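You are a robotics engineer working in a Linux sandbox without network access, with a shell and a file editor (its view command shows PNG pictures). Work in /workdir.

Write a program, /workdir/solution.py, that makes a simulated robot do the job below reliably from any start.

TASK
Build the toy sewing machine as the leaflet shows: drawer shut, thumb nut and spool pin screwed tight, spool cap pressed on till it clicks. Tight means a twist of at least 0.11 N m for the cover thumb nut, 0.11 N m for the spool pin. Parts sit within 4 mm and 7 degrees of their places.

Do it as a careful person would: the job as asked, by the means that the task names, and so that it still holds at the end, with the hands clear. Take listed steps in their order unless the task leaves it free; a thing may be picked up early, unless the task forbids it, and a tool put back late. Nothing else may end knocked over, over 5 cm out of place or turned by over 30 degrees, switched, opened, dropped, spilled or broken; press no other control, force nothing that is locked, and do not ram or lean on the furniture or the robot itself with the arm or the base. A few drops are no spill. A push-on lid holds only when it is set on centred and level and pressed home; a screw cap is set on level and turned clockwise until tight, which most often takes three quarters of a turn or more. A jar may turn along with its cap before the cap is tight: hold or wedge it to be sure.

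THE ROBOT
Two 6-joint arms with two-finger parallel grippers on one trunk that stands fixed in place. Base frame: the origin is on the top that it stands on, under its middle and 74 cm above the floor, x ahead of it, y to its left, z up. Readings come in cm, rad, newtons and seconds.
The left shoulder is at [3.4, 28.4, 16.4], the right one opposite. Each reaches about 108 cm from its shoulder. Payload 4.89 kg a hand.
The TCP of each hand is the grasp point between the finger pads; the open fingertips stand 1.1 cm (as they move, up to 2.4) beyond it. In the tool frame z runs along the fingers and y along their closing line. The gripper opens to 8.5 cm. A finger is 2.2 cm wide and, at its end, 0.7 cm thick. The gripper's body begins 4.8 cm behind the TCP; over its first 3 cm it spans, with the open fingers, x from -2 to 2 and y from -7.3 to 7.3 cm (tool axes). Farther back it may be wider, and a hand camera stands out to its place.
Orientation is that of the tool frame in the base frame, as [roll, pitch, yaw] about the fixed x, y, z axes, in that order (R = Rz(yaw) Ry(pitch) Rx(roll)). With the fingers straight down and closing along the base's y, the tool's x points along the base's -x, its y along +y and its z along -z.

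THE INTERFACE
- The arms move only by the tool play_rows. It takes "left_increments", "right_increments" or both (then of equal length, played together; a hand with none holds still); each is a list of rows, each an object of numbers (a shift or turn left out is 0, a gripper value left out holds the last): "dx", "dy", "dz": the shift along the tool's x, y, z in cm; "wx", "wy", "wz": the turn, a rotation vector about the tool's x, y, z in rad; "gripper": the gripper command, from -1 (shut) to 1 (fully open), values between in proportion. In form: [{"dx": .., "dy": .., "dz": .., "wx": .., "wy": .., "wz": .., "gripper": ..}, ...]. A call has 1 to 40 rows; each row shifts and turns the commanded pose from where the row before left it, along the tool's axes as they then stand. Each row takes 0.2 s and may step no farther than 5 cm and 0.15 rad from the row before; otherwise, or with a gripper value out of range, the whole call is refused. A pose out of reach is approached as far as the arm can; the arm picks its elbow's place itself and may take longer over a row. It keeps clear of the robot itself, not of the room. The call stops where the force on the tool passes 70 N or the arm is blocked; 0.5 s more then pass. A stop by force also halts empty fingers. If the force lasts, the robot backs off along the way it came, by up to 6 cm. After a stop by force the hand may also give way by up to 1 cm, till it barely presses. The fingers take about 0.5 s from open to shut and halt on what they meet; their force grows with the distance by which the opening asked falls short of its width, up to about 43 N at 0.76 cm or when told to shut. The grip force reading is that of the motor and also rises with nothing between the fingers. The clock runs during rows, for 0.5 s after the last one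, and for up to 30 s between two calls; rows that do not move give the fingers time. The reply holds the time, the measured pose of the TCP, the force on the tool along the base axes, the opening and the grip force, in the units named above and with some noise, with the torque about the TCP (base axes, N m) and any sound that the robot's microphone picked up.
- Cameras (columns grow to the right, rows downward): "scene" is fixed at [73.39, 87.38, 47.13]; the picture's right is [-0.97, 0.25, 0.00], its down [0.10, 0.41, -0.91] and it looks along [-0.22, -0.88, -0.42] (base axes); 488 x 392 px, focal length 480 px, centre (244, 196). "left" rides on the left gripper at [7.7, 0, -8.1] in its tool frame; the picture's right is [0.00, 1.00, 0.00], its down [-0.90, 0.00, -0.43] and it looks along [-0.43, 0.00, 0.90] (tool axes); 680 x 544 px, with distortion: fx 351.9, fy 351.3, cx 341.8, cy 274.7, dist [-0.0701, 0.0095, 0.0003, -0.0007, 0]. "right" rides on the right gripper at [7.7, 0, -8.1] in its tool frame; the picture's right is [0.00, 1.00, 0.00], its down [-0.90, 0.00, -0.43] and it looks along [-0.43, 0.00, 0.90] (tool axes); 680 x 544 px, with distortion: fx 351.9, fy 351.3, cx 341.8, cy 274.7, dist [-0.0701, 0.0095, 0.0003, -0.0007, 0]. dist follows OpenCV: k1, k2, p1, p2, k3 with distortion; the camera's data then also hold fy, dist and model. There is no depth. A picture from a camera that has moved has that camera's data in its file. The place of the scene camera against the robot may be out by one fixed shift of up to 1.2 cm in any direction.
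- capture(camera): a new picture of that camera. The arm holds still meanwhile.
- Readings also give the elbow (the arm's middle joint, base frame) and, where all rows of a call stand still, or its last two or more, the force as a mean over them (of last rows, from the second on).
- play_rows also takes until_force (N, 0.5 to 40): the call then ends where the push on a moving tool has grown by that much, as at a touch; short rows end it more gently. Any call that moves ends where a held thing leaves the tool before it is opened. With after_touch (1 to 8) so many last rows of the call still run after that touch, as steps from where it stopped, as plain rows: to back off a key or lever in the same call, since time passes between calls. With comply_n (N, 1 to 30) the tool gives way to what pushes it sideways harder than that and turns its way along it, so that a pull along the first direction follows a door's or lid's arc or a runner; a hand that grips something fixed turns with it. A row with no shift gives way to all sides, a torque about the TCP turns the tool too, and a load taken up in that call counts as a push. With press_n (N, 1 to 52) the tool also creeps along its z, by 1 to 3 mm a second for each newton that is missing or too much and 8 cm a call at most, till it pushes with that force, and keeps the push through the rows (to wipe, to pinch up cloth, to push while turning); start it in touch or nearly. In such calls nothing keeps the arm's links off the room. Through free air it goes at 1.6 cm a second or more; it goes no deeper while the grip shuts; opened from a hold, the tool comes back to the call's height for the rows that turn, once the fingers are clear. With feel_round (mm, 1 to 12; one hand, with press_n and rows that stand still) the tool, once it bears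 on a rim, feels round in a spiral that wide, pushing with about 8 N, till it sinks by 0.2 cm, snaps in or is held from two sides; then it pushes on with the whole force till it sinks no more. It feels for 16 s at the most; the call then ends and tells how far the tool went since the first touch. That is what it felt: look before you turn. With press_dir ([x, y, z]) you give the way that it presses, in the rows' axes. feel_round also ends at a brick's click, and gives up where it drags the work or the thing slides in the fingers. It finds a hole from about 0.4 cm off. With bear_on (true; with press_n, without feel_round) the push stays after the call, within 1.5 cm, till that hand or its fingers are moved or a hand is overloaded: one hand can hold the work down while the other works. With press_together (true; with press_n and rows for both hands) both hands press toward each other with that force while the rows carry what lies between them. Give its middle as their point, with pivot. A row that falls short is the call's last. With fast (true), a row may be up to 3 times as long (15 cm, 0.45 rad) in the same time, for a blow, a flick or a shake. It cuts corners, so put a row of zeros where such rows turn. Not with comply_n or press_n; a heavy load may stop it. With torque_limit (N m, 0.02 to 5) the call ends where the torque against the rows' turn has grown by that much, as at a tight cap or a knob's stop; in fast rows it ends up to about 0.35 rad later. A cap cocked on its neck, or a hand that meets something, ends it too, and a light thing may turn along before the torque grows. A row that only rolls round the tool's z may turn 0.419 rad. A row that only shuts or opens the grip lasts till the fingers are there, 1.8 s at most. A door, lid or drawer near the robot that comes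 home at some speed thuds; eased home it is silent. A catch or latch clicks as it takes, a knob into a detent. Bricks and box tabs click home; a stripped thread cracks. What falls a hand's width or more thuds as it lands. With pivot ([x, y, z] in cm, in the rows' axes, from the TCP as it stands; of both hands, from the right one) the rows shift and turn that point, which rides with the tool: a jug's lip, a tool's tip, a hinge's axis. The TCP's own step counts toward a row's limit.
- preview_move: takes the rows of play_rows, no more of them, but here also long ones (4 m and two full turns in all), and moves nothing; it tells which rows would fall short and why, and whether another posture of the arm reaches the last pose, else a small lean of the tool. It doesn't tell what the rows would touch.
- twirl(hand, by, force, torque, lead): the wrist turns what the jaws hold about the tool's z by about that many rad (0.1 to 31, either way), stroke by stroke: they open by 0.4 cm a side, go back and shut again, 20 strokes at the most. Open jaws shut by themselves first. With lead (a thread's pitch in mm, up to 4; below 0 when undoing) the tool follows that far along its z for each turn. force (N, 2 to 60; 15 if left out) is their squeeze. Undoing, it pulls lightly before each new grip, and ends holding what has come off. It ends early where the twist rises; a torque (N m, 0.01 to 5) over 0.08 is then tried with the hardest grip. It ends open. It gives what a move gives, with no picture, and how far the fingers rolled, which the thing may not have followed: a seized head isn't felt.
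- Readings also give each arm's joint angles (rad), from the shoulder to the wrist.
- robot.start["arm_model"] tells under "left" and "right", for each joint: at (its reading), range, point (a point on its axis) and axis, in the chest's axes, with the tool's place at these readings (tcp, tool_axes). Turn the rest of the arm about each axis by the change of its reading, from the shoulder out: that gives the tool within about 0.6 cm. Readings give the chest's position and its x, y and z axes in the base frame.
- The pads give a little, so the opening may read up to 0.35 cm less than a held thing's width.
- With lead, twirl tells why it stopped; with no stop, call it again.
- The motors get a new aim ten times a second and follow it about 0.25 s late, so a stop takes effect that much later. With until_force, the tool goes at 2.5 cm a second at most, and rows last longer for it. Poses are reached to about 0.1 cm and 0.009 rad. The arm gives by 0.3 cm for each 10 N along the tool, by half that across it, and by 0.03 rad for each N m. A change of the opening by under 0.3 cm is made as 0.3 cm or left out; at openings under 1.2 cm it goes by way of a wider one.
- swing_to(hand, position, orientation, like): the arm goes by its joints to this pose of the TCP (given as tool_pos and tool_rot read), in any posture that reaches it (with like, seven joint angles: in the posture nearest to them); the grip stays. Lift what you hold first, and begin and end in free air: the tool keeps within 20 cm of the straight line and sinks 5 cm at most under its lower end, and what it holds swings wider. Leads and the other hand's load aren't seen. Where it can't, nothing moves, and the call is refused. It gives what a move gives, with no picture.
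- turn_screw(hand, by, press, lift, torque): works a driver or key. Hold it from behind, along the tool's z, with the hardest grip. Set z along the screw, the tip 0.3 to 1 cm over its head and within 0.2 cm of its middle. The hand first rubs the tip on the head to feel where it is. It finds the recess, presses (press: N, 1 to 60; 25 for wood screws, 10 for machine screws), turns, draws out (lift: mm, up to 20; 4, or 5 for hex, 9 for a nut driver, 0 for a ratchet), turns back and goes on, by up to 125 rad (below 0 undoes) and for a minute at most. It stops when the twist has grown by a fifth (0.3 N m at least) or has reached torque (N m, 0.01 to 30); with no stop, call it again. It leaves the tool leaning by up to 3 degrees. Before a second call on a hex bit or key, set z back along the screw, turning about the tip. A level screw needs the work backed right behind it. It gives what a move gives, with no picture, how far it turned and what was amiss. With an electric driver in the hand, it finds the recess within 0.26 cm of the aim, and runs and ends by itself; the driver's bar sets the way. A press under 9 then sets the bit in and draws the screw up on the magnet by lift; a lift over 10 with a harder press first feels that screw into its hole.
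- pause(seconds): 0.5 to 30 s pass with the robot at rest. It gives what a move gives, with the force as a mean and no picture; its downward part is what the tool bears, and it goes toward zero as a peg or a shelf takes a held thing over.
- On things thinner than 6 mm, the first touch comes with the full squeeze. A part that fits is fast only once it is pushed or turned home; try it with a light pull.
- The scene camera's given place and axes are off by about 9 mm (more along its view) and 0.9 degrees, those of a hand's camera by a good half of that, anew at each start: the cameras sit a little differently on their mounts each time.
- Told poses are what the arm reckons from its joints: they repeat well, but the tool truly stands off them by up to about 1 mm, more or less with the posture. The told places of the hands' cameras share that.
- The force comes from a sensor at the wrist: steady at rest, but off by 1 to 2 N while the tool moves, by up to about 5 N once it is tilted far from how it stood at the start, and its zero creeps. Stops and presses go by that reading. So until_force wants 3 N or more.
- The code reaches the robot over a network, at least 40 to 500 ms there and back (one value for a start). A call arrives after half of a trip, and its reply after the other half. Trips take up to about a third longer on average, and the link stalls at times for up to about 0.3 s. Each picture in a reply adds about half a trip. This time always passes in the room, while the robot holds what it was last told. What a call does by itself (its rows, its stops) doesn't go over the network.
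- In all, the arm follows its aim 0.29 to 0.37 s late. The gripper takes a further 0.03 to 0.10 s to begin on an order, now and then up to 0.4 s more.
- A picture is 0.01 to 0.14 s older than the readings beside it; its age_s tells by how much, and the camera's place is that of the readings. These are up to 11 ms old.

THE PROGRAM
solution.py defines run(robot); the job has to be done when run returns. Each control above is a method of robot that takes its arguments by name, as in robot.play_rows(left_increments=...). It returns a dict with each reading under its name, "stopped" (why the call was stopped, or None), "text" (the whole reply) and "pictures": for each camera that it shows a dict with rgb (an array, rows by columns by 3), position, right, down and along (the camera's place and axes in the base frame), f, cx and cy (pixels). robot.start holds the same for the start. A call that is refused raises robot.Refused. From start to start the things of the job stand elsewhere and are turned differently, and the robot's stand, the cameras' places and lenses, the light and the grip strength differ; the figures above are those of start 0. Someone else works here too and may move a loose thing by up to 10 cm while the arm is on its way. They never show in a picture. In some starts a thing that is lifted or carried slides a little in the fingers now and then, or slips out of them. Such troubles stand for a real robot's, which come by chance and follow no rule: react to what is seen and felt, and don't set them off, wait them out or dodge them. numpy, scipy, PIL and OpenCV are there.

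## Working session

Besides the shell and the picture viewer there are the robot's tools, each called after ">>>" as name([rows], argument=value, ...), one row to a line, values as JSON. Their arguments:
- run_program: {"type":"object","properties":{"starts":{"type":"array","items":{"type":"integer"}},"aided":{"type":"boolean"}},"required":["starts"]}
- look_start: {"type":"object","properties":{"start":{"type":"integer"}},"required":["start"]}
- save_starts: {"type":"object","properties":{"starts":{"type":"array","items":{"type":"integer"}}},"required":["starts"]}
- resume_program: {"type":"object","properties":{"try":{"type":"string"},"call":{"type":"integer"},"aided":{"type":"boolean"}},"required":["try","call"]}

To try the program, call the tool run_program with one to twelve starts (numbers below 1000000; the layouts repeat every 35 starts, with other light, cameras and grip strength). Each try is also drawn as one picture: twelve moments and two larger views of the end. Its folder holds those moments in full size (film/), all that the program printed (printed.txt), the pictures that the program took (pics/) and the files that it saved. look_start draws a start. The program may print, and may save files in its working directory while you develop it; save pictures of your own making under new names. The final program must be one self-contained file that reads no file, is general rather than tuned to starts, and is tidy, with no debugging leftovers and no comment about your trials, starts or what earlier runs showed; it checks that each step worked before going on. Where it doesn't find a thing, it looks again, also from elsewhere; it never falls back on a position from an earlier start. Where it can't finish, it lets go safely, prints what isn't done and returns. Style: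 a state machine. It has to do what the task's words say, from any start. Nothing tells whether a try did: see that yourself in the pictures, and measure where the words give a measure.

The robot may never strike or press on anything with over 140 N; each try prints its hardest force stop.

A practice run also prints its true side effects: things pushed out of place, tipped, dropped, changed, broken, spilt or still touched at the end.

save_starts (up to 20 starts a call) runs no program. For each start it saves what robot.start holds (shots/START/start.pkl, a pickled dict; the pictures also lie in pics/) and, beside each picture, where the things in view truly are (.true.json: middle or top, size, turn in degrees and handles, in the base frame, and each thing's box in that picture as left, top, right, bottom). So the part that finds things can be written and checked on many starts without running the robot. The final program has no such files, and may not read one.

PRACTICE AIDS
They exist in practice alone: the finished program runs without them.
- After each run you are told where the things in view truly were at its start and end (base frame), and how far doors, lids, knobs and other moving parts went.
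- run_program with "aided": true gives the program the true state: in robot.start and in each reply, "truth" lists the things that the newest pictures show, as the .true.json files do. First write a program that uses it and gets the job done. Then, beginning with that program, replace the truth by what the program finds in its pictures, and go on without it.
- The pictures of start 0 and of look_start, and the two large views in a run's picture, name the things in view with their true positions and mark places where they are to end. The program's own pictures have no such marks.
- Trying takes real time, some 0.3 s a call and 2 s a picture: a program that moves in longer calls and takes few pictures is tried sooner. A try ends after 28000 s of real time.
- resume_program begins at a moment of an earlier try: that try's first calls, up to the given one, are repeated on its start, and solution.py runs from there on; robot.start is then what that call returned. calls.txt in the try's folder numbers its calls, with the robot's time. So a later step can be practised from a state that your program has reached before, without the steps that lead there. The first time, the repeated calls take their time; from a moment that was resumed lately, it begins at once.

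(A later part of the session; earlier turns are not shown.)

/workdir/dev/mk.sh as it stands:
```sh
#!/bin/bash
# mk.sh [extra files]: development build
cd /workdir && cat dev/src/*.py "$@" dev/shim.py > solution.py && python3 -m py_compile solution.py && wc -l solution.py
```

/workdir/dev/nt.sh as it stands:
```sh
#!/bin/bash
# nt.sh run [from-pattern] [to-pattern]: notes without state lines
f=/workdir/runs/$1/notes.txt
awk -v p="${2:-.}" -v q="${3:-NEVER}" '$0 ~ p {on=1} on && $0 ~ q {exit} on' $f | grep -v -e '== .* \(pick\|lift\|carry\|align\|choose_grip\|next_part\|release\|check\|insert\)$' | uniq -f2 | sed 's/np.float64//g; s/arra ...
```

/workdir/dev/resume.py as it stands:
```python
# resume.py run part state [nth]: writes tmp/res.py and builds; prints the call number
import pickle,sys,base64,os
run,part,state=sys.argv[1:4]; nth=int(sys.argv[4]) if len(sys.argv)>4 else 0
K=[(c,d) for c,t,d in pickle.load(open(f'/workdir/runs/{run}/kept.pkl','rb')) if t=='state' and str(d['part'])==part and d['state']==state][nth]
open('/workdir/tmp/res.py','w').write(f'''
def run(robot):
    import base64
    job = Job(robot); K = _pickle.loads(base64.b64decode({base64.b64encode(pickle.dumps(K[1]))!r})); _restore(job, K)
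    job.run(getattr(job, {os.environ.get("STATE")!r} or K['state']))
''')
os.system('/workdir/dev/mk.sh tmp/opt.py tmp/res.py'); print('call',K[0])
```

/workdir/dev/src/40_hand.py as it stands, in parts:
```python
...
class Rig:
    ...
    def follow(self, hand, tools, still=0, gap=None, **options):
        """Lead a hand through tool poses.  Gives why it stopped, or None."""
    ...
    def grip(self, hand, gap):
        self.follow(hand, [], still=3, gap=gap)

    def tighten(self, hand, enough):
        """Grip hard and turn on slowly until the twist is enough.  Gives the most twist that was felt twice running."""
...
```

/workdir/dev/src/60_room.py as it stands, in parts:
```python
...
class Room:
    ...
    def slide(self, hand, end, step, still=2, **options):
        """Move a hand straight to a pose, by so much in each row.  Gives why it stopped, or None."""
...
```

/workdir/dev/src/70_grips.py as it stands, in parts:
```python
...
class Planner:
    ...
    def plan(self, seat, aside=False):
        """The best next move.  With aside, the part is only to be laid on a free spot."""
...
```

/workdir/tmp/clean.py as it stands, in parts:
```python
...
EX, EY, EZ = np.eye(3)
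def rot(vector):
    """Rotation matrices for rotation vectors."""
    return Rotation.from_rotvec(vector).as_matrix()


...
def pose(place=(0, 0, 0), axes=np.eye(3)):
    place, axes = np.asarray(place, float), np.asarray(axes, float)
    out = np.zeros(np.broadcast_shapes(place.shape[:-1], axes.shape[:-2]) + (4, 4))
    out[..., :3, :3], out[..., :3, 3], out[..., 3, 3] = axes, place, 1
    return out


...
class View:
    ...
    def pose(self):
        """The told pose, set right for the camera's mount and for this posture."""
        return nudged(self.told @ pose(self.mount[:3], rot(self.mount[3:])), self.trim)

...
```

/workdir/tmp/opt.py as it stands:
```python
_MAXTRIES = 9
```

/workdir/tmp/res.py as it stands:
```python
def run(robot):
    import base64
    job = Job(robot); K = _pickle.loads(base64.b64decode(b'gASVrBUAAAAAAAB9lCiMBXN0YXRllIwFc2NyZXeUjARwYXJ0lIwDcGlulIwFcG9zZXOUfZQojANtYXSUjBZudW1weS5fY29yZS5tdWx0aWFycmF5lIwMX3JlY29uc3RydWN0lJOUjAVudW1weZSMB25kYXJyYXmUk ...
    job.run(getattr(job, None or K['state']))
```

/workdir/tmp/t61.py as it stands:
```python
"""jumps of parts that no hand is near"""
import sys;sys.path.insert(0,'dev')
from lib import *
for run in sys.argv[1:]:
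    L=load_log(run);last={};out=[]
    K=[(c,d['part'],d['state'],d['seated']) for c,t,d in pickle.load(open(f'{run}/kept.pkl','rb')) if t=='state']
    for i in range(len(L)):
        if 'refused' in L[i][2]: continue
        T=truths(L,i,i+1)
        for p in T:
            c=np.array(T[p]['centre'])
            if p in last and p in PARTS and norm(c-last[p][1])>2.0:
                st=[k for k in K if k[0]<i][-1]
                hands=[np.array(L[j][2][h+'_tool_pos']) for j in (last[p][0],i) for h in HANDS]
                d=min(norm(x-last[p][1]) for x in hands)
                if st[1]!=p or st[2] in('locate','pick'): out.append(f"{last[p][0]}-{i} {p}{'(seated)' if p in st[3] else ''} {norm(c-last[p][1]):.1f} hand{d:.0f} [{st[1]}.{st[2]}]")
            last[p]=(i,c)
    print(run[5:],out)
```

```bash
cd /workdir && grep -n "drawer" runs/034_start10/notes.txt | head -3; dev/nt.sh 034_start10 85 215 | cut -c1-200 | grep -v neighbour
```

```text
63:[120 40s] == drawer locate
68:[128 41s] == drawer choose_grip
70:[128 42s] == drawer pick
[49] mounts [-.03 -.68 .46 -. .00 .00] [-.08 .14 -.13 -.00 -.00 .00] [45.41 -.01 1.00]
[53] leaflet .46 2 [ .11 -.01 .00] [19.65 -6.82 13.28]
[53] == find_missing
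[53] == bobbin centre_leaflet
[56] pushed leaflet right [-.43 .00 -.90] [ 20.47 -28.66 14.27 ] [ .01 7. -. ] [-.2 -1.64 -.82]
[61] leaflet .47 2 [-.38 -.10 -.00] [19.75 -. 13.28]
[61] == bobbin locate
[67] located .38 .01 .06 [61.90 27.92 2.23] tilt 179.25
[67] plan left True 1.94 1.20 2.04 4.04 [-.73 .67 -.01 .01 -.00 -1. ] [-.39 .92 . -. . -1. ]
[70] before pick [.62] [92.] 4.11
[73] gripped 2.08 [-.43 -.15 1.07] 24.10
[81] machine .45 [.01 .03 .00]
[81] swing .00 -.00 -.00
[81] held [.36 .36 .35] 3
[81] aligned: in tool [ .01 -.02 -.02 .00 .02 -. ]
[82] advance 1.80 [1.77 .06 .00] [-.31 -.08 .98]
[83] advance 1.40 [1.35 .07 .00] [-.08 -.03 .77]
[84] advance .50 [.43 .04 .00] [-.06 . 1.03]
[85] advance 0 [.03 .04 .00] [-.19 .6 1.47]
[92] machine .40 [-.03 -.00 .00]
[92] swing .00 -.00 -.00
[92] check [.35 .4 .39] .11 .02 .00
[92] == cap locate
[98] located .46 .09 .01 [62.17 2.56 1.06] tilt .85
[98] plan left False 1.58 1.24 1.80 3.80 [-.61 .79 .01 -.00 .01 -1. ] [-1. . . . . -1.]
[102] before pick [.39] [71.] 3.77
[105] gripped 1.77 [-.23 -.01 1.2 ] 23.70
[111] held [.36 .35 .35 ] 2
[111] aligned: in tool [ .02 -.04 -.01 .04 .01 . ]
[111] == cap set_down
[115] == cap note_aside
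[120] laid aside .51
[120] == drawer locate
[128] located .33 1.65 3.13 [ 66.05 -30.58 1.10] tilt 89.31
[128] plan right True 1.16 .50 4.90 6.90 [ .9 -.43 .01 .00 -.01 -1. ] [ 1. .00 -. -. . -1. ]
[131] before pick [.44] [179.] 6.92
[134] gripped 4.89 [.44 .19 .54] 24.00
[139] look: no way left
[142] machine .51 [ .03 .02 -.00]
[142] swing .00 -.00 -.00
[142] held [.09 .14 .13] 3
[142] TROUBLE it is not to be seen in the fingers
[142] == drawer recover
[142] == drawer withdraw
[143] plan right True .86 0 4.90 6.90 [ 1. .00 .00 .00 -.00 -1. ] [ 1. -.00 -.00 -.00 . -1. ]
[151] machine .57 [ .01 -.06 .00]
[151] swing .00 -.00 -.00
[151] held [.09 .13 .13] 3
[151] TROUBLE it is not to be seen in the fingers
[151] == drawer recover
[151] == drawer withdraw
[152] plan right True .86 0 4.90 6.90 [ 1. -.00 .00 .00 -.00 -1. ] [ 1. -.00 -.00 -.00 . -1. ]
[156] look: no way left
[159] machine .54 [-.00 .07 -.00]
[159] swing .00 -.00 -.00
[159] held [.10 .16 .15] 3
[159] TROUBLE it is not to be seen in the fingers
[159] == drawer recover
[159] == drawer withdraw
[160] plan right True .86 0 4.90 6.90 [ 1. -.00 .00 .00 -.00 -1. ] [ 1. -.00 -.00 -.00 . -1. ]
[168] machine .55 [-.00 -.08 .00]
[168] swing .00 -.00 -.00
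[168] held [.10 .14 .12] 3
[168] TROUBLE it is not to be seen in the fingers
[168] == drawer recover
[168] == drawer withdraw
[169] == drawer put_back
[173] == drawer locate
[179] located .38 1.87 3.13 [ 60.58 -27.92 1.07] tilt 88.95
[179] plan right True 1.78 .50 4.90 6.90 [-.9 .43 .01 -.00 .03 -.99] [ 1. -.00 -. -. . -1. ]
[182] before pick [.55] [179.] 6.92
[185] gripped 4.89 [ .29 -.18 .82] 23.60
[190] look: no way left
[193] machine .49 [. .08 . ]
[193] swing .00 -.00 -.00
[193] held [.32 .36 .33] 3
[193] aligned: in tool [ .05 -.02 -.07 .02 .01 .00]
[194] == drawer steady
[198] steadied [[-5.45 -6.32 4.44 ]] [-1.06 1.11 9.09]
[199] advance 6.70 [6.80 .06 .00] [ .46 -.08 .28]
[200] advance 6.30 [6.34 .00 .00] [ .37 -.17 .04]
[201] >> {'until_force': 5} r7 TOUCH F [.9, .3, .0] gap 4.89
[201] advance 5.40 [6.01 .03 .00] [.9 .3 . ]
[202] >> {'press_n': 5, 'feel_round': 2.5} went: [-.41, -.08, .07] / r3 it sank and bears again, or is held from two sides F [3.3, .1, .3] gap 4.89
[202] felt [2.55 .19 .02] [ 3.27 -.87 1.28]
[205] == drawer push
[209] pushed 2.55 2.66 [3.69 .1 .78]
[217] machine .47 [-.26 -.09 -. ]
[217] swing .00 -.00 -.00
[217] check [.21 .28 .28] .02 .27 .08
[217] == plate locate
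[223] located .51 .06 .03 [ 59.38 -20.03 1.76] tilt .57
[223] plan right True 1.44 .68 4.80 6.80 [ .00 .96 .25 -.00 .25 -.96] [-.00 -.96 .25 -.00 -.25 -.96]
[226] before pick [.84] [94.] 6.81
[229] gripped 4.81 [ 1.14 -.41 1.32] 23.60
[237] machine .49 [ .10 .06 -.00]
[237] swing .00 -.00 -.00
[237] held [.57 .57 .57 ] 3
[237] aligned: in tool [-.10 -.02 .04 -.00 .00 .00]
[238] advance 1.50 [1.51 .02 .00] [-.38 -.07 -.42]
[239] advance 1.10 [1.1 .01 .00] [ .02 -.36 -.59]
[240] advance .20 [.2 .03 .00] [-.14 -.49 -.61]
[241] >> {'until_force': 5} r4 TOUCH F [.0, .1, -.2] gap 4.81
[241] advance 0 [.03 .04 .00] [-.61 -.1 1.14]
[248] machine .44 [-.04 -.07 .00]
[248] swing .00 -.00 -.00
[248] check [.30 .36 .37] -.00 .02 .00
[248] == pincushion locate
[254] located .31 .06 .06 [43.66 35.95 1.09] tilt 1.56
[254] plan left True 1.67 .90 3.25 5.25 [-.96 .25 .00 -.01 -.02 -1. ] [-.44 .89 . -. . -1. ]
[257] before pick [.53] [90.] 5.28
[260] gripped 3.25 [-.16 -.04 1.75] 23.90
[268] machine .46 [ .01 .06 -.00]
[268] swing .00 -.00 -.00
[268] held [.32 .31 .31] 3
[268] aligned: in tool [ .08 .00 .02 -.01 .03 . ]
[269] advance 1.70 [1.73 .06 .00] [-.05 -.35 .79]
[270] advance 1.30 [1.34 .04 .00] [ .12 -.02 .75]
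[271] >> {'until_force': 5} r8 TOUCH F [.2, .7, 1.1] gap 3.25
[271] advance .40 [.95 .02 .00] [.2 .7 1.1]
[272] >> {'press_n': 5, 'feel_round': 2.5} went: [-.06, .03, -.83] / r3 it sank and bears again, or is held from two sides F [.0, .0, .7] gap 3.25
[272] felt [.11 .03 .01] [-.28 1.34 4.48]
[279] machine .53 [ .06 -.01 -.00]
[279] swing .00 -.00 -.00
[279] check [.38 .37 .37] .04 .01 .00
[279] == thimble locate
[285] located .37 .15 .06 [32.91 33.28 .98] tilt 90.45
[285] plan left False 7.48 1.05 1.88 3.88 [-.99 .05 -.00 .00 -. -1. ] [-. -1. . . . -1.]
[288] before pick [.60] [70.] 3.80
[291] gripped 1.87 [ .07 -.07 1.11] 23.60
[297] held [.47 .47 .47] 2
[297] aligned: in tool [-.04 .05 .01 -. -.03 -. ]
[297] == thimble set_down
[301] == thimble locate
[307] located .41 .20 .05 [60.09 6.07 1.89] tilt 87.28
[307] plan right True 4.93 1.51 1.88 3.88 [-.03 -.88 -.45 .01 .45 -.88] [-.17 .47 .86 -.29 .81 -.5 ]
[311] before pick [.55] [75.] 3.93
[314] gripped 1.92 [ 2.95 -.66 1.55] 24.10
[316] >> {} r11 the held thing left the tool F [3.7, -.9, 1.2] gap .00
[316] TROUBLE the right hand fell short: r11 the held thing left the tool
[316] == thimble recover
[318] == thimble search
[326] find_near thimble [([56.84, 4.75, 1.96])]
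[326] == thimble locate
[332] located .41 .06 .03 [56.42 3.81 1.95] tilt 89.52
[332] plan left True 4.72 1.51 1.88 3.88 [ .35 .79 -.49 -.19 -.45 -.87 ] [-.21 -.45 .86 -.36 -.78 -.5 ]
[335] before pick [.37] [73.] 3.87
[338] gripped 1.92 [1.14 .43 .77] 24.30
[349] machine .45 [-.13 -.04 .00]
[349] swing .00 -.00 -.00
[349] held [.45 .44 .45] 3
[349] aligned: in tool [ .13 .07 .04 -.00 .03 -.00]
[350] advance 2.20 [2.21 .08 .00] [2.24 .18 .86]
[351] advance 1.80 [1.76 .06 .00] [ 2.19 -.22 .78]
[352] advance .90 [.95 .06 .00] [2.08 .25 .95]
[353] advance 0 [.13 .04 .00] [ 1.5 -.16 3.76]
[360] machine .58 [ .08 .04 -. ]
[360] swing .00 -.00 -.00
[360] check [.41 .43 .42] .10 .02 .00
[360] == pillar locate
[366] located .35 .10 .00 [39.48 17.95 .99] tilt .32
[366] plan left True .95 .43 5.00 7.00 [-.96 .00 .26 -.26 -.00 -.96] [-.96 .00 .25 -.25 . -.96]
[369] before pick [.74] [123.] 7.07
[372] gripped 4.99 [-.06 .09 .97] 23.60
[380] machine .54 [-.12 -.07 .00]
[380] swing .00 -.00 -.00
[380] held [.46 .46 .46] 3
[380] aligned: in tool [ .06 .02 .04 -.00 .00 .00]
[382] advance 12.90 [12.91 .11 .00] [-.21 .16 -.31]
[383] advance 12.50 [12.49 .04 .00] [-.26 .07 -.25]
[384] advance 11.60 [11.51 .01 .00] [-.24 .08 -.32]
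[385] advance 1.10 [1.00 .06 .00] [ .12 .27 -.4 ]
[386] >> {'until_force': 5} r5 TOUCH F [.1, 1.1, -1.1] gap 4.99
[386] advance 0 [.67 .06 .00] [ .1 1.1 -1.1]
[387] >> {'press_n': 5, 'feel_round': 2.5} went: [-.35, .39, -.07] F [2.1, -4.9, 4.7] gap 4.99
[387] felt [-.05 .53 .01] [-.01 .27 3.82]
[395] machine .55 [-.18 .38 .02]
[395] swing .00 -.00 -.00
[395] check [.46 .53 .53] .01 .03 .00
[395] == knob locate
[401] located .32 .10 .10 [57.51 31.47 4.04] tilt 91.36
[401] plan left True 3.69 1.44 2.80 4.80 [ .95 -.07 -.27 -.28 -.24 -.92] [ .96 .01 -.26 -.26 -.00 -.96]
[404] before pick [.61] [122.] 4.84
[407] gripped 2.76 [.33 .06 1. ] 23.80
[417] machine .50 [-.08 -.12 .00]
[417] swing .00 -.00 -.00
[417] held [.27 .31 .32] 3
[417] aligned: in tool [-.14 .08 .08 .00 -.03 .01]
[419] == knob steady
[423] steadied [[-4.62 -6.03 4.31]] [-2.75 -1.78 13.71]
[424] advance 2.20 [2.18 .04 .00] [ .02 .49 -.16]
[425] advance 1.80 [1.83 .03 .00] [-.28 .29 -.03]
[426] advance .90 [.88 .06 .00] [ .2 .23 -.32]
[427] advance 0 [-.03 .05 .00] [-.02 .29 .04]
[437] machine .51 [ .10 .11 -. ]
[437] swing .00 -.00 -.00
[437] check [.33 .42 .42] .04 .07 .00
[437] == arm locate
[443] located .45 .10 .00 [ 38.42 -25.49 3.01] tilt 1.17
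[443] plan right True .73 .40 4.20 6.20 [-.00 -1. .00 -.02 -.00 -1. ] [ .02 -1. . -. -. -1. ]
[447] before pick [.53] [240.] 6.24
[450] gripped 4.21 [.12 .51 .73] 23.70
[458] machine .66 [-.05 -.01 -.00]
[458] swing .00 -.00 -.00
[458] held [.47 .46 .46] 3
[458] aligned: in tool [-.02 -.00 -.07 .00 .00 .00]
[459] advance 5.90 [5.91 .00 .00] [ .37 .33 -.96]
[460] advance 5.50 [5.55 .02 .00] [ .29 .3 -.93]
[461] advance 4.60 [4.62 .02 .00] [ .76 .66 -.93]
[462] advance 1.10 [1.07 .05 .00] [ .91 .81 -.64]
[463] advance 0 [.03 .02 .00] [ .61 -.01 .3 ]
[469] machine .49 [ .01 -.04 -.00]
[469] swing .00 -.00 -.00
[469] check [.31 .51 .51] -.22 .08 .03
[469] == shaft locate
[475] located .48 .05 .00 [ 51.91 -19.24 4.11] tilt 90.36
[475] plan left True 1.46 .91 5.60 7.60 [ .00 1. -.00 -. -.00 -1. ] [-.01 1. .02 -. .02 -1. ]
[479] before pick [.46] [190.] 7.64
[482] gripped 5.56 [-.34 -.29 .57] 24.10
[490] machine .47 [-.07 -.02 -. ]
[490] swing .01 386.53 337.54
[490] held [.45 .44 .45] 3
[490] aligned: in tool [-.07 -.03 .04 -. .04 -.00]
[491] advance 1.80 [1.79 .01 .00] [-.5 -.4 -.38]
[492] advance .90 [.82 .03 .00] [-.69 -.49 -.29]
[493] advance 0 [.04 .04 .00] [-.64 -.53 .18]
[500] machine .56 [.07 .01 .00]
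[500] swing .00 316.06 316.06
[500] check [.56 .55 .56] .04 .04 .00
[500] == cover locate
[506] located .69 .15 .01 [ 45.48 -28.03 1.00] tilt .82
[506] plan right True 1.27 .63 4.20 6.20 [-.00 -1. -.00 -.01 .00 -1. ] [ .02 -.99 -.02 -.01 .02 -.99]
[510] before pick [.44] [112.] 6.24
[513] gripped 4.21 [.25 .47 .67] 23.60
[521] machine .62 [-.10 -.01 -.00]
[521] swing -.00 327.23 324.41
[521] held [.47 .47 .47] 3
[521] aligned: in tool [-.05 -.02 -.06 .00 -.00 .00]
[521] == cover hook
[522] hook .70 .13 6.62 [3.52 .25 .10] [ .88 .59 -.11]
[523] hook .30 .13 6.62 [3.06 .26 .10] [.87 .28 .05]
[524] hook -.45 .13 6.62 [2.35 .25 .10] [.87 .82 .47]
[525] hook -.42 .13 6.62 [2.35 .17 .09] [ 1.09 -1.43 .27]
[526] hook -.50 .06 6.62 [2.19 .06 .04 ] [-.3 -1.8 .67]
[527] hook -.65 0 6.62 [1.75 .04 .03 ] [ 1.05 -1.73 .76]
[528] advance 1.10 [1.12 .02 .00] [.75 .31 .61]
[529] advance 0 [.02 .04 .00] [.44 .52 1.62]
[536] machine .53 [-.04 -.03 -.00]
[536] swing .00 302.88 302.88
[536] check [.62 .63 .63 ] -.02 .03 .00
[536] == nut locate
[542] located .45 .11 .01 [54.82 12.52 2.44] tilt 179.36
[542] plan left True 1.67 .98 2.44 4.44 [-.73 .68 .01 -.00 .00 -1. ] [-.15 .98 .03 .00 .03 -1. ]
[546] before pick [.37] [74.] 4.45
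[549] gripped 2.47 [ .04 -.08 .37] 24.40
[557] machine .59 [ .04 .02 -.00]
[557] swing .00 557.68 557.68
[557] held [.49 .48 .48] 3
[557] aligned: in tool [-.04 -.02 -.00 .00 -.00 -. ]
[558] advance 1.90 [1.91 .05 .00] [-.18 -.1 -.31]
[559] advance 1.50 [1.5 .05 .00] [-.27 .03 -.54]
[560] advance .62 [.63 .05 .00] [-.33 -.24 .18]
[560] == nut screw
[564] >> twirl {'hand': 'left', 'by': 25, 'force': 25, 'torque': .16, 'lead': 1.5} fingers rolled: 17.45 / strokes: 7 F [-.1, .3, .0] gap 3.77
[564] twirled [-.08 .00 -.32] [-.04 .28 .06]
[565] >> twirl {'hand': 'left', 'by': 25, 'force': 25, 'torque': .16, 'lead': 1.5} fingers rolled: 15.88 / strokes: 6 F [.7, -.2, .0] gap 3.72
[565] twirled [-.17 .04 -.57] [ .39 .08 -.16]
[566] >> twirl {'hand': 'left', 'by': 25, 'force': 25, 'torque': .16, 'lead': 1.5} fingers rolled: 4.38 / strokes: 4 / stopped: the twist at the wrist rose to the torque asked for F [.1, .3, -.3] gap 
[566] twirled [-.18 .05 -.56] [ .23 .44 -.15]
[623] twists [ .23 .18 .2 .2 .2 .18 .18 .16 .13 .15 .14 .12 .15 .11 .11 .08 .06 .04 .04 .02 -.01 -.01 .06 .11 .18 .17 .2 .29 .29 .31 .29 .28 .27
 .29 .25 .26 .25 .2 .22 .19 .18 .17 .08 .15 .08 .13 .09 .06 .09 .08 .04 .02 .03 -.02 -.02 .05] 23.40
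[629] machine .57 [ .12 .12 -.01]
[629] swing -.05 246.21 82.50
[629] check [.58 .58 .57] .02 .02 .00
[629] == pin square_arm
[633] machine .50 [-.02 .02 .00]
[633] swing .00 551.56 551.56
[633] arm head -1.05
[642] machine .55 [-.11 -.07 -.00]
[642] swing .07 376.72 119.09
[642] arm head .05
[642] == pin locate
[648] located .39 .02 .02 [56.64 21.95 2.17] tilt 89.41
[648] plan left False 7.03 2.41 .58 2.58 [-.75 -.43 -.49 .42 .24 -.87] [-.43 -.25 .86 -.75 -.43 -.5 ]
[652] before pick [.53] [127.] 2.60
[655] gripped .60 [-1.37 -1.06 3.76] 22.60
[661] held [.24 .36 .33] 2
[661] aligned: in tool [-.53 -.01 .36 .00 -.04 .00]
[661] TROUBLE it has slid in the fingers, or its seat has moved
[661] == pin recover
[661] == pin withdraw
[662] plan left False 4.18 0 .60 2.60 [-.43 -.24 .86 -.75 -.43 -.5 ] [-.4 -.23 .88 -.76 -.44 -.46]
[667] held [.42 .40 .41] 2
[667] aligned: in tool [-.03 .01 -.00 -.00 -.01 -.00]
[667] == pin set_down
[671] == pin locate
[678] located .44 .10 .00 [53.02 22.06 1.03] tilt .15
[678] plan left True 1.14 .72 2.46 4.46 [-.99 -.06 .00 -.00 -.00 -1. ] [-.16 .98 -. -. -. -1. ]
[681] before pick [.50] [135.] 4.47
[684] gripped 2.47 [.25 .35 1.25] 23.40
[692] machine .52 [ .00 -.01 -.00]
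[692] swing .00 599.50 595.96
[692] held [.35 .36 .36] 3
[692] aligned: in tool [-.10 -.05 -.09 .00 -.03 -. ]
[693] advance 1.90 [1.81 .08 .00] [.31 .38 .56]
[694] advance 1.50 [1.52 .08 .00] [.32 .27 .52]
[695] advance .70 [.75 .05 .00] [-.3 1.8 3. ]
[695] == pin screw
[699] >> twirl {'hand': 'left', 'by': 25, 'force': 25, 'torque': .16, 'lead': 1.5} fingers rolled: 17.45 / strokes: 7 F [.2, .1, .1] gap 3.77
[699] twirled [-.09 .07 -.24] [.29 .11 .3 ]
[700] >> twirl {'hand': 'left', 'by': 25, 'force': 25, 'torque': .16, 'lead': 1.5} fingers rolled: 15.70 / strokes: 6 F [.3, -.1, .0] gap 3.77
[700] twirled [-.12 .14 -.41] [ .32 -.02 .07]
[701] >> twirl {'hand': 'left', 'by': 25, 'force': 25, 'torque': .16, 'lead': 1.5} fingers rolled: 4.83 / strokes: 4 / stopped: the twist at the wrist rose to the torque asked for F [-.1, -.7, .1] gap
[701] twirled [-.2 .17 -.50] [ .02 -.4 .12]
[750] twists [.15 .14 .15 .17 .19 .21 .2 .19 .18 .18 .17 .19 .15 .13 .14 .13 .13 .12 .13 .14 .14 .13 .13 .15 .1 .06 .09 .11 .17 .17 .21 .21 .22 .24 .27 .26 .24 .22 .19
 .24 .25 .23 .23 .25 .26 .26 .25 .26] 24.00
[756] machine .61 [-.05 .12 .01]
[756] swing -.02 354.63 258.16
[756] check [.36 .42 .41] .10 .01 .00
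[756] == needle bar locate
[762] located .48 .12 .00 [39.03 27.40 9.47] tilt .25
[762] plan left True 1.57 .98 1.40 3.40 [-.80 -.59 -.00 .00 .00 -1. ] [-.43 .89 .03 -.00 .03 -1. ]
[765] before pick [.6] [96.] 3.28
[768] gripped 1.35 [-.28 -.19 .7 ] 23.60
[777] machine .58 [-.05 .03 -.00]
[777] swing .00 307.21 307.21
[777] held [.40 .4 .41] 3
[777] aligned: in tool [-.02 -.01 -.02 .00 .00 . ]
[778] advance 9.10 [9.22 .02 .00] [ .13 -.46 -.21]
[779] advance 8.70 [8.80 .01 .00] [-.07 -.27 .03]
[780] advance 7.80 [7.85 .04 .00] [-.17 -.14 .05]
[781] advance 1.10 [1.12 .04 .00] [-.16 .09 .13]
[782] advance 0 [.01 .07 .00] [-.28 -.1 .73]
[789] machine .66 [-.03 -.01 .00]
[789] swing .00 145.68 145.68
[789] check [.45 .48 .48] -.03 .03 .00
[789] == presser bar locate
[795] located .36 .08 .00 [39.05 32.65 10.89] tilt .15
[795] plan left True 1.56 .98 1.40 3.40 [-.99 .09 .00 -.00 -.00 -1. ] [-.81 .57 .00 -.00 -.00 -1. ]
[798] before pick [.63] [110.] 3.43
[801] gripped 1.35 [-.24 -.17 .41] 23.50
[807] look: no way right
[810] machine .63 [-.02 .03 .00]
[810] swing .00 625.97 625.97
[810] held [.42 .42 .29] 3
[810] aligned: in tool [ .00 -.00 .11 .00 .00 . ]
[812] advance 10.50 [10.54 .04 .00] [-.28 -.57 -.36]
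[813] advance 10.10 [10.13 .04 .00] [-.55 -.33 -.27]
[814] advance 9.20 [9.20 .08 .00] [-.26 -.6 -.26]
[815] advance 1.10 [1.13 .06 .00] [-.45 -.38 -.42]
[816] advance 0 [-.03 .08 .00] [-.22 -.6 .16]
[822] machine .56 [.05 .02 .00]
[822] swing .00 210.09 210.09
[822] check [.36 .36 .37] -.04 .01 .00
[822] == spool locate
[828] located .45 .15 .01 [45.43 16.67 5.45] tilt 179.49
[828] plan left True .87 .43 3.00 5.00 [ .07 .96 -.25 -.01 -.25 -.96] [-.08 .96 -.26 .02 -.25 -.96]
[831] before pick [.74] [163.] 5.04
[834] gripped 3.04 [-.12 .25 1.24] 24.20
[842] machine .55 [-.16 -.04 -.00]
[842] swing .00 563.17 563.17
[842] held [.36 .36 .36 ] 3
[842] aligned: in tool [ .06 -.04 -.05 .00 .00 -.00]
[843] advance 6.00 [5.93 .12 .00] [ .25 -.22 -.31]
[844] advance 5.60 [5.51 .09 .00] [ .23 -.33 -.45]
[845] advance 4.70 [4.71 .02 .00] [ .45 -.34 -.46]
[846] advance 1.10 [1.04 .05 .00] [ .06 -.31 -.83]
[847] advance 0 [.14 .05 .00] [-.43 .03 2.08]
[854] machine .61 [ .05 -.03 -. ]
[854] swing .00 342.69 342.69
[854] check [.61 .61 .61 ] .08 .04 .00
[854] == cap locate
[860] located .48 .05 .01 [60.02 16.10 1.04] tilt .45
[860] plan left True 1.94 1.24 1.80 3.80 [-.8 .6 . .00 .00 -1. ] [-.50 .86 -.00 . -.00 -1. ]
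[862] before pick [.74] [71.] 3.85
[865] gripped 1.77 [-.44 -.57 -.33] 23.80
[873] machine .57 [-.12 -.00 -. ]
[873] swing .00 621.48 576.27
[873] held [.46 .46 .46] 3
[873] aligned: in tool [ .02 -.00 -.01 .01 .01 -. ]
[874] advance 1.40 [1.47 .06 .00] [-.43 -.54 -.26]
[875] advance 1.00 [1.07 .02 .00] [-.44 -.6 .02]
[876] advance .15 [.14 .04 .00] [-.29 -.64 -.31]
[876] == cap click
[877] >> {'press_n': 25, 'press_dir': [.00163546887284417, -.01732750550237608, .998999388704811]} heard: snap F [-4.2, 3.0, 25.6] gap 1.77
[877] pressed [-.42 .04 .00] [-3.46 2.09 20.51]
[884] machine .61 [.04 .02 .00]
[884] swing -.00 411.78 411.61
[884] check [.60 .60 .60] -.10 .02 .00
[884] == review
[888] machine .49 [ .01 -.02 .00]
[888] swing -.04 27.45 23.61
[888] check [.26 .33 .30] -.02 .05 .00
[888] == review
[892] machine .65 [ .03 .07 -.00]
[892] swing .04 75.03 27.18
[892] check [.18 .37 .39] .01 .09 .08
[898] leaflet .48 2 [.01 .00 .00] [19.37 -.07 13.28]
[901] pushed leaflet left [-.43 -.00 -.9 ] [20.26 21.72 16.00] [-.01 -6.82 . ] [-1.48 1.42 -.06]
[906] leaflet .51 2 [-.54 .24 .00] [19.51 -6.91 13.29]
```

```bash
cd /workdir && sed -i "s/        if 'refused' in L\[i\]\[2\]: continue/        if 'left_tool_pos' not in L[i][2]: L[i][2].update({h+'_tool_pos':L[i-1][2][h+'_tool_pos'] for h in HANDS})/" tmp/t61.py; python3 tmp/t61.py $(for r in runs/02[2-9]* runs/033* runs/034*; do [ -f $r/kept.pkl ] && echo $r; done) 2>&1 | grep -v "\[\]$" | cut -c1-260; grep -n "def best_fit" -A32 dev/src/50_find.py
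```

```text
023_start0 ['79-80 cover 7.1 hand12 [bobbin.check]']
023_start13 ['104-105 cap 2.4 hand2 [bobbin.lift]', '105-106 cap 17.4 hand2 [bobbin.carry]', '112-113 cap 2.5 hand2 [bobbin.withdraw]', '114-115 cap 17.9 hand2 [bobbin.put_back]', '131-132 cap 2.5 hand2 [bobbin.lift]', '132-133 cap 17.3 hand2 [bobbin.carry]', 
024_start1 ['93-94 shaft 3.1 hand15 [drawer.locate]']
024_start12 ['518-519 nut 6.0 hand9 [nut.locate]']
027_start10 ['100-101 cap 8.3 hand5 [cap.pick]']
027_start5 ['69-70 bobbin 5.8 hand5 [bobbin.pick]']
028_start11 ['470-471 arm(seated) 2.2 hand5 [nut.lift]', '470-471 shaft(seated) 2.3 hand7 [nut.lift]', '470-471 cover(seated) 2.2 hand5 [nut.lift]', '471-472 drawer(seated) 3.1 hand19 [nut.carry]', '471-472 thimble(seated) 3.1 hand16 [nut.carry]', '471-472 pin
028_start21 ['69-70 pin 3.1 hand6 [bobbin.pick]']
028_start22 ['93-94 cap 6.6 hand5 [cap.pick]']
028_start7 ['303-304 pin 92.2 hand5 [knob.lift]', '304-305 pin 14.9 hand93 [knob.carry]']
029_start14 ['55-56 nut 9.7 hand8 [bobbin.locate]']
029_start17 ['85-86 cap 7.6 hand8 [cap.locate]']
029_start20 ['136-137 cap 8.8 hand8 [plate.locate]']
033_start19 ['123-124 drawer 7.5 hand7 [drawer.locate]']
033_start44 ['62-63 bobbin 8.6 hand7 [bobbin.locate]']
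033_start48 ['229-230 thimble 5.2 hand7 [pincushion.pick]']
034_start16 ['66-67 bobbin 5.2 hand8 [bobbin.locate]']
034_start36 ['61-62 pin 6.8 hand7 [bobbin.locate]']
034_start37 ['426-427 plate(seated) 3.3 hand15 [nut.release]', '600-601 spool 5.9 hand7 [spool.locate]']
034_start47 ['156-157 spool 7.1 hand8 [plate.locate]']
95:def best_fit(part, poses, views, others, reach=0.5, rounds=2):
96-    """The best pose at rest that guesses and their lookalikes lead to, and its score from 0 to 1."""
97-    kept = poses[:0]
98-    for _ in range(rounds):
99-        poses = np.vstack([kept, hunt(part.shape, poses, views, others, reach)])
100-        poses, edges, seen = refine(part.shape, poses, views, others, (4, 3, 2))
101-        resting = 0.55 + 0.45 * np.exp(-0.5 * (hovering(part.shape, poses, others) / 0.27) ** 2)
102-        score = edges * resting * paint_support(part.shape, poses, views, others)
103-        order = np.argsort(-(score - 0.45 * score.max()) * seen)
104-        best = part.distinct(poses[order], 2)
105-        poses = np.vstack([best[0] @ part.lookalikes, best[1:]])
106-        kept = np.array([*best, *[settled(part.shape, frame, others) for frame in poses]])
107-        if score.max() < 0.1:
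108-            break
109-    return best[0], score[order[0]]
110-
111-
112-def find_rings(part, views, mat, lo, hi, count):
113-    """Upright poses at which the views show circles like a round part's top."""
114-    step, found = 0.1, []
115-    xs, ys = (np.arange(a, b, 2 * step) for a, b in zip(lo[:2], hi[:2]))
116-    cells = grid(*[np.arange(-20, 21) * step] * 2).reshape(41, 41, 2) @ [1j, 1]
117-    rims = {r for r, z, _ in part.shape.pieces[0].profile if r > 0 and z > part.shape.hi[2] - 0.01}
118-    kernel = sum(np.exp(-0.5 * ((abs(cells) - r) / step) ** 2) / r for r in rims) * np.exp(2j * np.angle(cells))
119-    for floor in (0, MAT.hi[2]):
120-        plan, total = grid(xs, ys, [floor + part.shape.hi[2]]), 0
121-        for view in views:
122-            pixels, inside = view.project(plan)
123-            pixels = cv2.pyrUp(np.float32(np.where(inside[:, None], pixels, -1e5)).reshape(len(xs), -1, 2))
124-            image = cv2.remap(view.rgb, pixels, None, cv2.INTER_LINEAR)
125-            gx, gy = (cv2.Sobel(image, cv2.CV_32F, a, 1 - a, scale=1 / 8) for a in (1, 0))
126-            xx, xy, yy = dot(gx, gx), dot(gx, gy), dot(gy, gy)
127-            total += np.array([(xx - yy) / (xx + yy + 40), 2 * xy / (xx + yy + 40), pixels[..., 0] > 0])
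```

```bash
cd /workdir && python3 dev/resume.py 034_start37 nut release && python3 - <<'E'
s=open('/workdir/tmp/res.py').read()
head=s[:s.index("    job.run(")]
open('/workdir/tmp/res_head37.py','w').write(head)
open('/workdir/tmp/res.py','w').write(head+'''    rig, room, hand = job.rig, job.room, job.plan.hand
    def tr(n): return [(t['centre'], t['yaw'], t['tilt']) for t in rig.reading['truth'] if t['name'] == n]
    def say(tag): print(tag, rig.reading[hand + '_moment'][2], *tr('toy needle plate'), *tr('toy pincushion'), *tr('toy arm'))
    say('start'); home = rig.aims[hand]
    for k in range(14):
        rig.grip(hand, 3.24); say('open')
        room.slide(hand, home, 0.2)
        rig.tighten(hand, 0.29); say('tight')
''')
E
dev/mk.sh tmp/opt.py tmp/res.py
```

```text
2706 solution.py
call 426
2713 solution.py
```

>>> resume_program(try="034_start37", call=426, aided=true)

```text
start 37: the program ran to its end; ended at 1351 s after 95 calls; force stops 0; side effects: toy nut is still touched; picture: runs/035_start37/film.png
truly, at the start (base frame, cm): toy drawer middle [62.0, -32.2, 2.0], turned 10.0 degrees; toy bobbin middle [35.6, 15.7, 1.6], turned -27.0 degrees; toy needle plate middle [59.5, -15.0, 2.2], turned 90.0 degrees; toy thimble middle [61.0, 19.1, 2.1], turned -113.0 degrees; toy pincushion middle [54.3, 21.0, 2.5], turned -64.0 degrees; toy pillar middle [35.3, 22.6, 4.9], turned 67.0 degrees; tension knob middle [57.4, 36.5, 4.0], turned 90.0 degrees; toy arm middle [38.5, -20.6, 4.6], turned 90.0 degrees; handwheel shaft middle [52.0, -19.9, 4.1], turned 90.0 degrees; top cover middle [45.5, -23.0, 1.7], turned 90.0 degrees; needle bar middle [39.0, 32.4, 6.0], turned 90.0 degrees; presser bar middle [39.0, 37.6, 6.7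], turned 90.0 degrees; toy spool middle [31.3, 32.4, 1.5], turned -89.0 degrees; cover thumb nut middle [43.2, 30.7, 1.7], turned 148.0 degrees; spool pin middle [44.9, 38.8, 2.2], turned 104.0 degrees; spool cap middle [59.4, 12.3, 1.7], turned -159.0 degrees
truly, at the end (base frame, cm): toy drawer middle [48.6, 6.1, 2.6], turned 97.0 degrees; toy needle plate middle [42.7, -2.1, 5.2], turned -74.0 degrees; toy thimble middle [49.1, 6.2, 5.5], turned -132.0 degrees; toy pincushion middle [40.8, 5.2, 5.9], turned -81.0 degrees; toy pillar middle [44.1, 12.1, 8.4], turned 95.0 degrees; tension knob middle [46.3, 12.3, 8.2], turned 94.0 degrees; toy arm middle [44.3, 5.0, 12.8], turned 91.0 degrees; handwheel shaft middle [45.0, 9.2, 13.2], turned 91.0 degrees; top cover middle [44.3, 7.6, 14.7], turned 91.0 degrees; needle bar middle [39.1, 32.4, 6.0], turned 90.0 degrees; presser bar middle [39.1, 37.6, 6.7], turned 90.0 degrees; toy spool middle [31.3, 32.4, 1.5], turned -89.0 degrees; cover thumb nut middle [43.4, 4.4, 16.0], turned 77.0 degrees; spool pin middle [44.9, 38.8, 2.2], turned 104.0 degrees; spool cap middle [59.5, 12.3, 1.7], turned -159.0 degrees; toy machine bed middle [44.9, 5.2, 8.8], turned 97.0 degrees
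6, 4.9, 12.8], 98.0, 2)
tight 0.39 ([42.7, -2.3, 5.2], -73.0, 8) ([40.6, 5.0, 5.9], -80.0, 0) ([44.5, 4.9, 12.8], 96.0, 2)
open 0.01 ([42.7, -2.2, 5.2], -73.0, 8) ([40.6, 5.0, 5.9], -80.0, 0) ([44.5, 4.9, 12.8], 96.0, 2)
tight 0.41 ([42.7, -2.2, 5.2], -73.0, 8) ([40.6, 5.0, 5.9], -80.0, 0) ([44.4, 4.9, 12.8], 95.0, 2)
open -0.01 ([42.7, -2.2, 5.2], -73.0, 8) ([40.6, 5.0, 5.9], -80.0, 0) ([44.4, 4.9, 12.8], 95.0, 2)
tight 0.39 ([42.7, -2.2, 5.2], -73.0, 8) ([40.7, 5.1, 5.9], -80.0, 0) ([44.4, 5.0, 12.8], 93.0, 2)
open 0.0 ([42.7, -2.2, 5.2], -73.0, 8) ([40.7, 5.1, 5.9], -80.0, 0) ([44.4, 5.0, 12.8], 94.0, 2)
tight 0.39 ([42.7, -2.1, 5.2], -74.0, 8) ([40.7, 5.2, 5.9], -81.0, 0) ([44.3, 5.0, 12.8], 92.0, 2)
open -0.01 ([42.7, -2.1, 5.2], -74.0, 8) ([40.7, 5.2, 5.9], -81.0, 0) ([44.4, 5.0, 12.8], 93.0, 2)
tight 0.39 ([42.7, -2.1, 5.2], -74.0, 8) ([40.8, 5.2, 5.9], -81.0, 0) ([44.3, 5.0, 12.8], 92.0, 2)
open 0.0 ([42.7, -2.1, 5.2], -74.0, 8) ([40.8, 5.2, 5.9], -81.0, 0) ([44.4, 5.0, 12.8], 93.0, 2)
tight 0.36 ([42.7, -2.1, 5.2], -74.0, 8) ([40.8, 5.2, 5.9], -81.0, 0) ([44.3, 5.0, 12.8], 92.0, 2)
open -0.01 ([42.7, -2.1, 5.2], -74.0, 8) ([40.8, 5.2, 5.9], -81.0, 0) ([44.4, 5.0, 12.8], 93.0, 2)
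tight 0.38 ([42.7, -2.1, 5.2], -74.0, 8) ([40.8, 5.2, 5.9], -81.0, 0) ([44.3, 5.0, 12.8], 92.0, 2)
open 0.0 ([42.7, -2.1, 5.2], -74.0, 8) ([40.8, 5.2, 5.9], -81.0, 0) ([44.5, 5.0, 12.8], 94.0, 2)
tight 0.4 ([42.7, -2.1, 5.2], -74.0, 8) ([40.8, 5.2, 5.9], -81.0, 0) ([44.4, 5.0, 12.8], 92.0, 2)
open -0.01 ([42.7, -2.1, 5.2], -74.0, 8) ([40.8, 5.2, 5.9], -81.0, 0) ([44.4, 5.0, 12.8], 93.0, 2)
tight 0.31 ([42.7, -2.1, 5.2], -74.0, 8) ([40.8, 5.2, 5.9], -81.0, 0) ([44.3, 4.9, 12.8], 92.0, 2)
open -0.02 ([42.7, -2.1, 5.2], -74.0, 8) ([40.8, 5.2, 5.9], -81.0, 0) ([44.5, 5.0, 12.8], 94.0, 2)
tight 0.42 ([42.7, -2.1, 5.2], -74.0, 8) ([40.8, 5.2, 5.9], -81.0, 0) ([44.3, 4.9, 12.8], 92.0, 2)
open 0.0 ([42.7, -2.1, 5.2], -74.0, 8) ([40.8, 5.2, 5.9], -81.0, 0) ([44.4, 5.0, 12.8], 93.0, 2)
tight 0.35 ([42.7, -2.1, 5.2], -74.0, 8) ([40.8, 5.2, 5.9], -81.0, 0) ([44.3, 4.9, 12.8], 92.0, 2)
open 0.0 ([42.7, -2.1, 5.2], -74.0, 8) ([40.8, 5.2, 5.9], -81.0, 0) ([44.5, 5.0, 12.8], 93.0, 2)
tight 0.35 ([42.7, -2.1, 5.2], -74.0, 8) ([40.8, 5.2, 5.9], -81.0, 0) ([44.3, 4.9, 12.8], 92.0, 2)
open 0.0 ([42.7, -2.1, 5.2], -74.0, 8) ([40.8, 5.2, 5.9], -81.0, 0) ([44.4, 5.0, 12.8], 93.0, 2)
tight 0.39 ([42.7, -2.1, 5.2], -74.0, 8) ([40.8, 5.2, 5.9], -81.0, 0) ([44.3, 5.0, 12.8], 91.0, 2)
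calls 96 cpu 1
```

```bash
cd /workdir && head -4 runs/035_start37/printed.txt; cat > tmp/mk37.py <<'E'
import sys,os
head=open('/workdir/tmp/res_head37.py').read()
open('/workdir/tmp/res.py','w').write(head+'''    rig, room, hand = job.rig, job.room, job.plan.hand
    def tr(n): return [(t['centre'], t['yaw'], t['tilt']) for t in rig.reading['truth'] if t['name'] == n]
    def say(tag): print(tag, rig.reading['time'], rig.reading[hand + '_moment'][2], rig.reading[hand + '_wrist_force'], *tr('toy needle plate'), *tr('toy arm'))
    def turn(a, **k): rig.follow(hand, [rig.aims[hand] @ pose(axes=rot(a * EZ))], **k)
    say('start')
'''+''.join('    '+l+'\n' for l in sys.argv[1:]))
os.system('/workdir/dev/mk.sh tmp/opt.py tmp/res.py')
E
python3 tmp/mk37.py "for k in range(3): turn(-0.01); say('back')" "rig.grip(hand, 3.24); say('open')"
```

```text
start 0.3 ([46.0, -1.8, 4.9], -79.0, 0) ([40.6, 4.8, 5.9], -77.0, 0) ([44.6, 4.9, 12.8], 100.0, 2)
open 0.0 ([42.8, -2.4, 5.2], -71.0, 8) ([40.5, 4.8, 5.9], -79.0, 0) ([44.6, 4.9, 12.8], 99.0, 2)
tight 0.34 ([42.7, -2.3, 5.2], -72.0, 8) ([40.6, 4.9, 5.9], -79.0, 0) ([44.6, 4.9, 12.8], 97.0, 2)
open 0.0 ([42.7, -2.3, 5.2], -72.0, 8) ([40.6, 4.9, 5.9], -79.0, 0) ([44.6, 4.9, 12.8], 98.0, 2)
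2712 solution.py
```

>>> resume_program(try="034_start37", call=426, aided=true)

```text
start 37: the program ran to its end; ended at 1232 s after 4 calls; force stops 0; side effects: none; picture: runs/036_start37/film.png
truly, at the start (base frame, cm): toy drawer middle [62.0, -32.2, 2.0], turned 10.0 degrees; toy bobbin middle [35.6, 15.7, 1.6], turned -27.0 degrees; toy needle plate middle [59.5, -15.0, 2.2], turned 90.0 degrees; toy thimble middle [61.0, 19.1, 2.1], turned -113.0 degrees; toy pincushion middle [54.3, 21.0, 2.5], turned -64.0 degrees; toy pillar middle [35.3, 22.6, 4.9], turned 67.0 degrees; tension knob middle [57.4, 36.5, 4.0], turned 90.0 degrees; toy arm middle [38.5, -20.6, 4.6], turned 90.0 degrees; handwheel shaft middle [52.0, -19.9, 4.1], turned 90.0 degrees; top cover middle [45.5, -23.0, 1.7], turned 90.0 degrees; needle bar middle [39.0, 32.4, 6.0], turned 90.0 degrees; presser bar middle [39.0, 37.6, 6.7], turned 90.0 degrees; toy spool middle [31.3, 32.4, 1.5], turned -89.0 degrees; cover thumb nut middle [43.2, 30.7, 1.7], turned 148.0 degrees; spool pin middle [44.9, 38.8, 2.2], turned 104.0 degrees; spool cap middle [59.4, 12.3, 1.7], turned -159.0 degrees
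truly, at the end (base frame, cm): toy drawer middle [48.3, 6.3, 2.6], turned 101.0 degrees; toy needle plate middle [46.0, -1.8, 4.9], turned -79.0 degrees; toy thimble middle [48.8, 6.3, 5.5], turned -126.0 degrees; toy pincushion middle [40.6, 4.8, 5.9], turned -77.0 degrees; toy pillar middle [43.4, 11.9, 8.3], turned 101.0 degrees; tension knob middle [45.4, 12.3, 8.2], turned 100.0 degrees; toy arm middle [44.7, 4.9, 12.8], turned 101.0 degrees; handwheel shaft middle [44.7, 9.2, 13.2], turned 101.0 degrees; top cover middle [44.2, 7.5, 14.6], turned 100.0 degrees; needle bar middle [39.0, 32.4, 6.0], turned 90.0 degrees; presser bar middle [39.0, 37.6, 6.7], turned 90.0 degrees; toy spool middle [31.3, 32.4, 1.5], turned -89.0 degrees; cover thumb nut middle [43.8, 4.3, 15.9], turned 93.0 degrees; spool pin middle [44.9, 38.8, 2.2], turned 104.0 degrees; spool cap middle [59.4, 12.3, 1.7], turned -159.0 degrees; toy machine bed middle [44.7, 5.0, 8.8], turned 101.0 degrees
start 1227.8 0.3 [-3.2, 2.3, 0.2] ([46.0, -1.8, 4.9], -79.0, 0) ([44.6, 4.9, 12.8], 100.0, 2)
back 1228.8 0.16 [-2.0, 1.7, 0.1] ([46.0, -1.8, 4.9], -79.0, 0) ([44.6, 4.9, 12.8], 100.0, 2)
back 1229.8 0.06 [-1.0, 1.9, 0.2] ([46.0, -1.8, 4.9], -79.0, 0) ([44.7, 4.9, 12.8], 101.0, 2)
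back 1230.8 -0.09 [1.2, 0.7, -0.6] ([46.0, -1.8, 4.9], -79.0, 0) ([44.7, 4.9, 12.8], 101.0, 2)
open 1232.2 -0.01 [0.7, -0.2, -0.3] ([46.0, -1.8, 4.9], -79.0, 0) ([44.7, 4.9, 12.8], 101.0, 2)
calls 5 cpu 0
```

```bash
cd /workdir && python3 - <<'E'
import pickle
L=pickle.load(open('/workdir/runs/034_start37/log.pkl','rb'))
print(L[427][1]); print([l for l in L[427][2]['text'].split('\n') if not l.startswith(('right','chest','truth'))])
L=pickle.load(open('/workdir/runs/035_start37/log.pkl','rb'))
print([round(b[2]['time']-a[2]['time'],1) for a,b in zip(L,L[1:]) if b[1]['left_increments'][0].get('gripper',-1)>-0.9])
E
python3 tmp/mk37.py "turn(0.004); say('on')" "rig.grip(hand, 3.24); say('open')"
```

```text
{'left_increments': [{'gripper': -0.23764705882352932}, {}, {}]}
['time: 1229.8', 'left_tool_pos: [43.78, 4.12, 18.2]', 'left_tool_rot: [3.114, -0.016, 2.684]', 'left_wrist_force: [0.9, 0.0, -0.2]', 'left_mean force: [0.45, 0.14, -0.3]', 'left_moment: [0.03, 0.11, 0.0]', 'left_finger_gap: 3.24', 'left_grasp_force: 0.1', 'left_joint angles: [0.546, 0.155, 0.0, 1.833, 1.967, 1.597, 0.089]', 'left_elbow: [11.2, 38.01, 58.39]', "left joints allow a turn about the tool's z of: [3.142, -2.967]"]
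[2.0, 2.0, 2.0, 2.0, 2.0, 2.0, 2.0, 1.6, 1.6, 2.0, 1.6, 1.6, 1.7, 1.6]
2712 solution.py
```

>>> resume_program(try="034_start37", call=426, aided=true)

```text
start 37: the program ran to its end; ended at 1231 s after 2 calls; force stops 0; side effects: none; picture: runs/037_start37/film.png
truly, at the start (base frame, cm): toy drawer middle [62.0, -32.2, 2.0], turned 10.0 degrees; toy bobbin middle [35.6, 15.7, 1.6], turned -27.0 degrees; toy needle plate middle [59.5, -15.0, 2.2], turned 90.0 degrees; toy thimble middle [61.0, 19.1, 2.1], turned -113.0 degrees; toy pincushion middle [54.3, 21.0, 2.5], turned -64.0 degrees; toy pillar middle [35.3, 22.6, 4.9], turned 67.0 degrees; tension knob middle [57.4, 36.5, 4.0], turned 90.0 degrees; toy arm middle [38.5, -20.6, 4.6], turned 90.0 degrees; handwheel shaft middle [52.0, -19.9, 4.1], turned 90.0 degrees; top cover middle [45.5, -23.0, 1.7], turned 90.0 degrees; needle bar middle [39.0, 32.4, 6.0], turned 90.0 degrees; presser bar middle [39.0, 37.6, 6.7], turned 90.0 degrees; toy spool middle [31.3, 32.4, 1.5], turned -89.0 degrees; cover thumb nut middle [43.2, 30.7, 1.7], turned 148.0 degrees; spool pin middle [44.9, 38.8, 2.2], turned 104.0 degrees; spool cap middle [59.4, 12.3, 1.7], turned -159.0 degrees
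truly, at the end (base frame, cm): toy drawer middle [48.3, 6.3, 2.6], turned 101.0 degrees; toy needle plate middle [46.0, -1.8, 4.9], turned -79.0 degrees; toy thimble middle [48.8, 6.3, 5.5], turned -126.0 degrees; toy pincushion middle [40.6, 4.8, 5.9], turned -77.0 degrees; toy pillar middle [43.4, 11.9, 8.3], turned 101.0 degrees; tension knob middle [45.5, 12.3, 8.2], turned 100.0 degrees; toy arm middle [44.6, 4.9, 12.8], turned 100.0 degrees; handwheel shaft middle [44.7, 9.2, 13.2], turned 100.0 degrees; top cover middle [44.2, 7.4, 14.6], turned 99.0 degrees; needle bar middle [39.0, 32.4, 6.0], turned 90.0 degrees; presser bar middle [39.0, 37.6, 6.7], turned 90.0 degrees; toy spool middle [31.3, 32.4, 1.5], turned -89.0 degrees; cover thumb nut middle [43.7, 4.2, 15.9], turned 92.0 degrees; spool pin middle [44.9, 38.8, 2.2], turned 104.0 degrees; spool cap middle [59.4, 12.3, 1.7], turned -159.0 degrees; toy machine bed middle [44.7, 5.0, 8.8], turned 101.0 degrees
start 1227.8 0.3 [-3.2, 2.3, 0.2] ([46.0, -1.8, 4.9], -79.0, 0) ([44.6, 4.9, 12.8], 100.0, 2)
on 1228.8 0.25 [-3.9, 1.9, 0.5] ([46.0, -1.8, 4.9], -79.0, 0) ([44.6, 4.9, 12.8], 100.0, 2)
open 1230.8 -0.01 [0.4, 0.1, -0.5] ([46.0, -1.8, 4.9], -79.0, 0) ([44.6, 4.9, 12.8], 100.0, 2)
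calls 3 cpu 0
```

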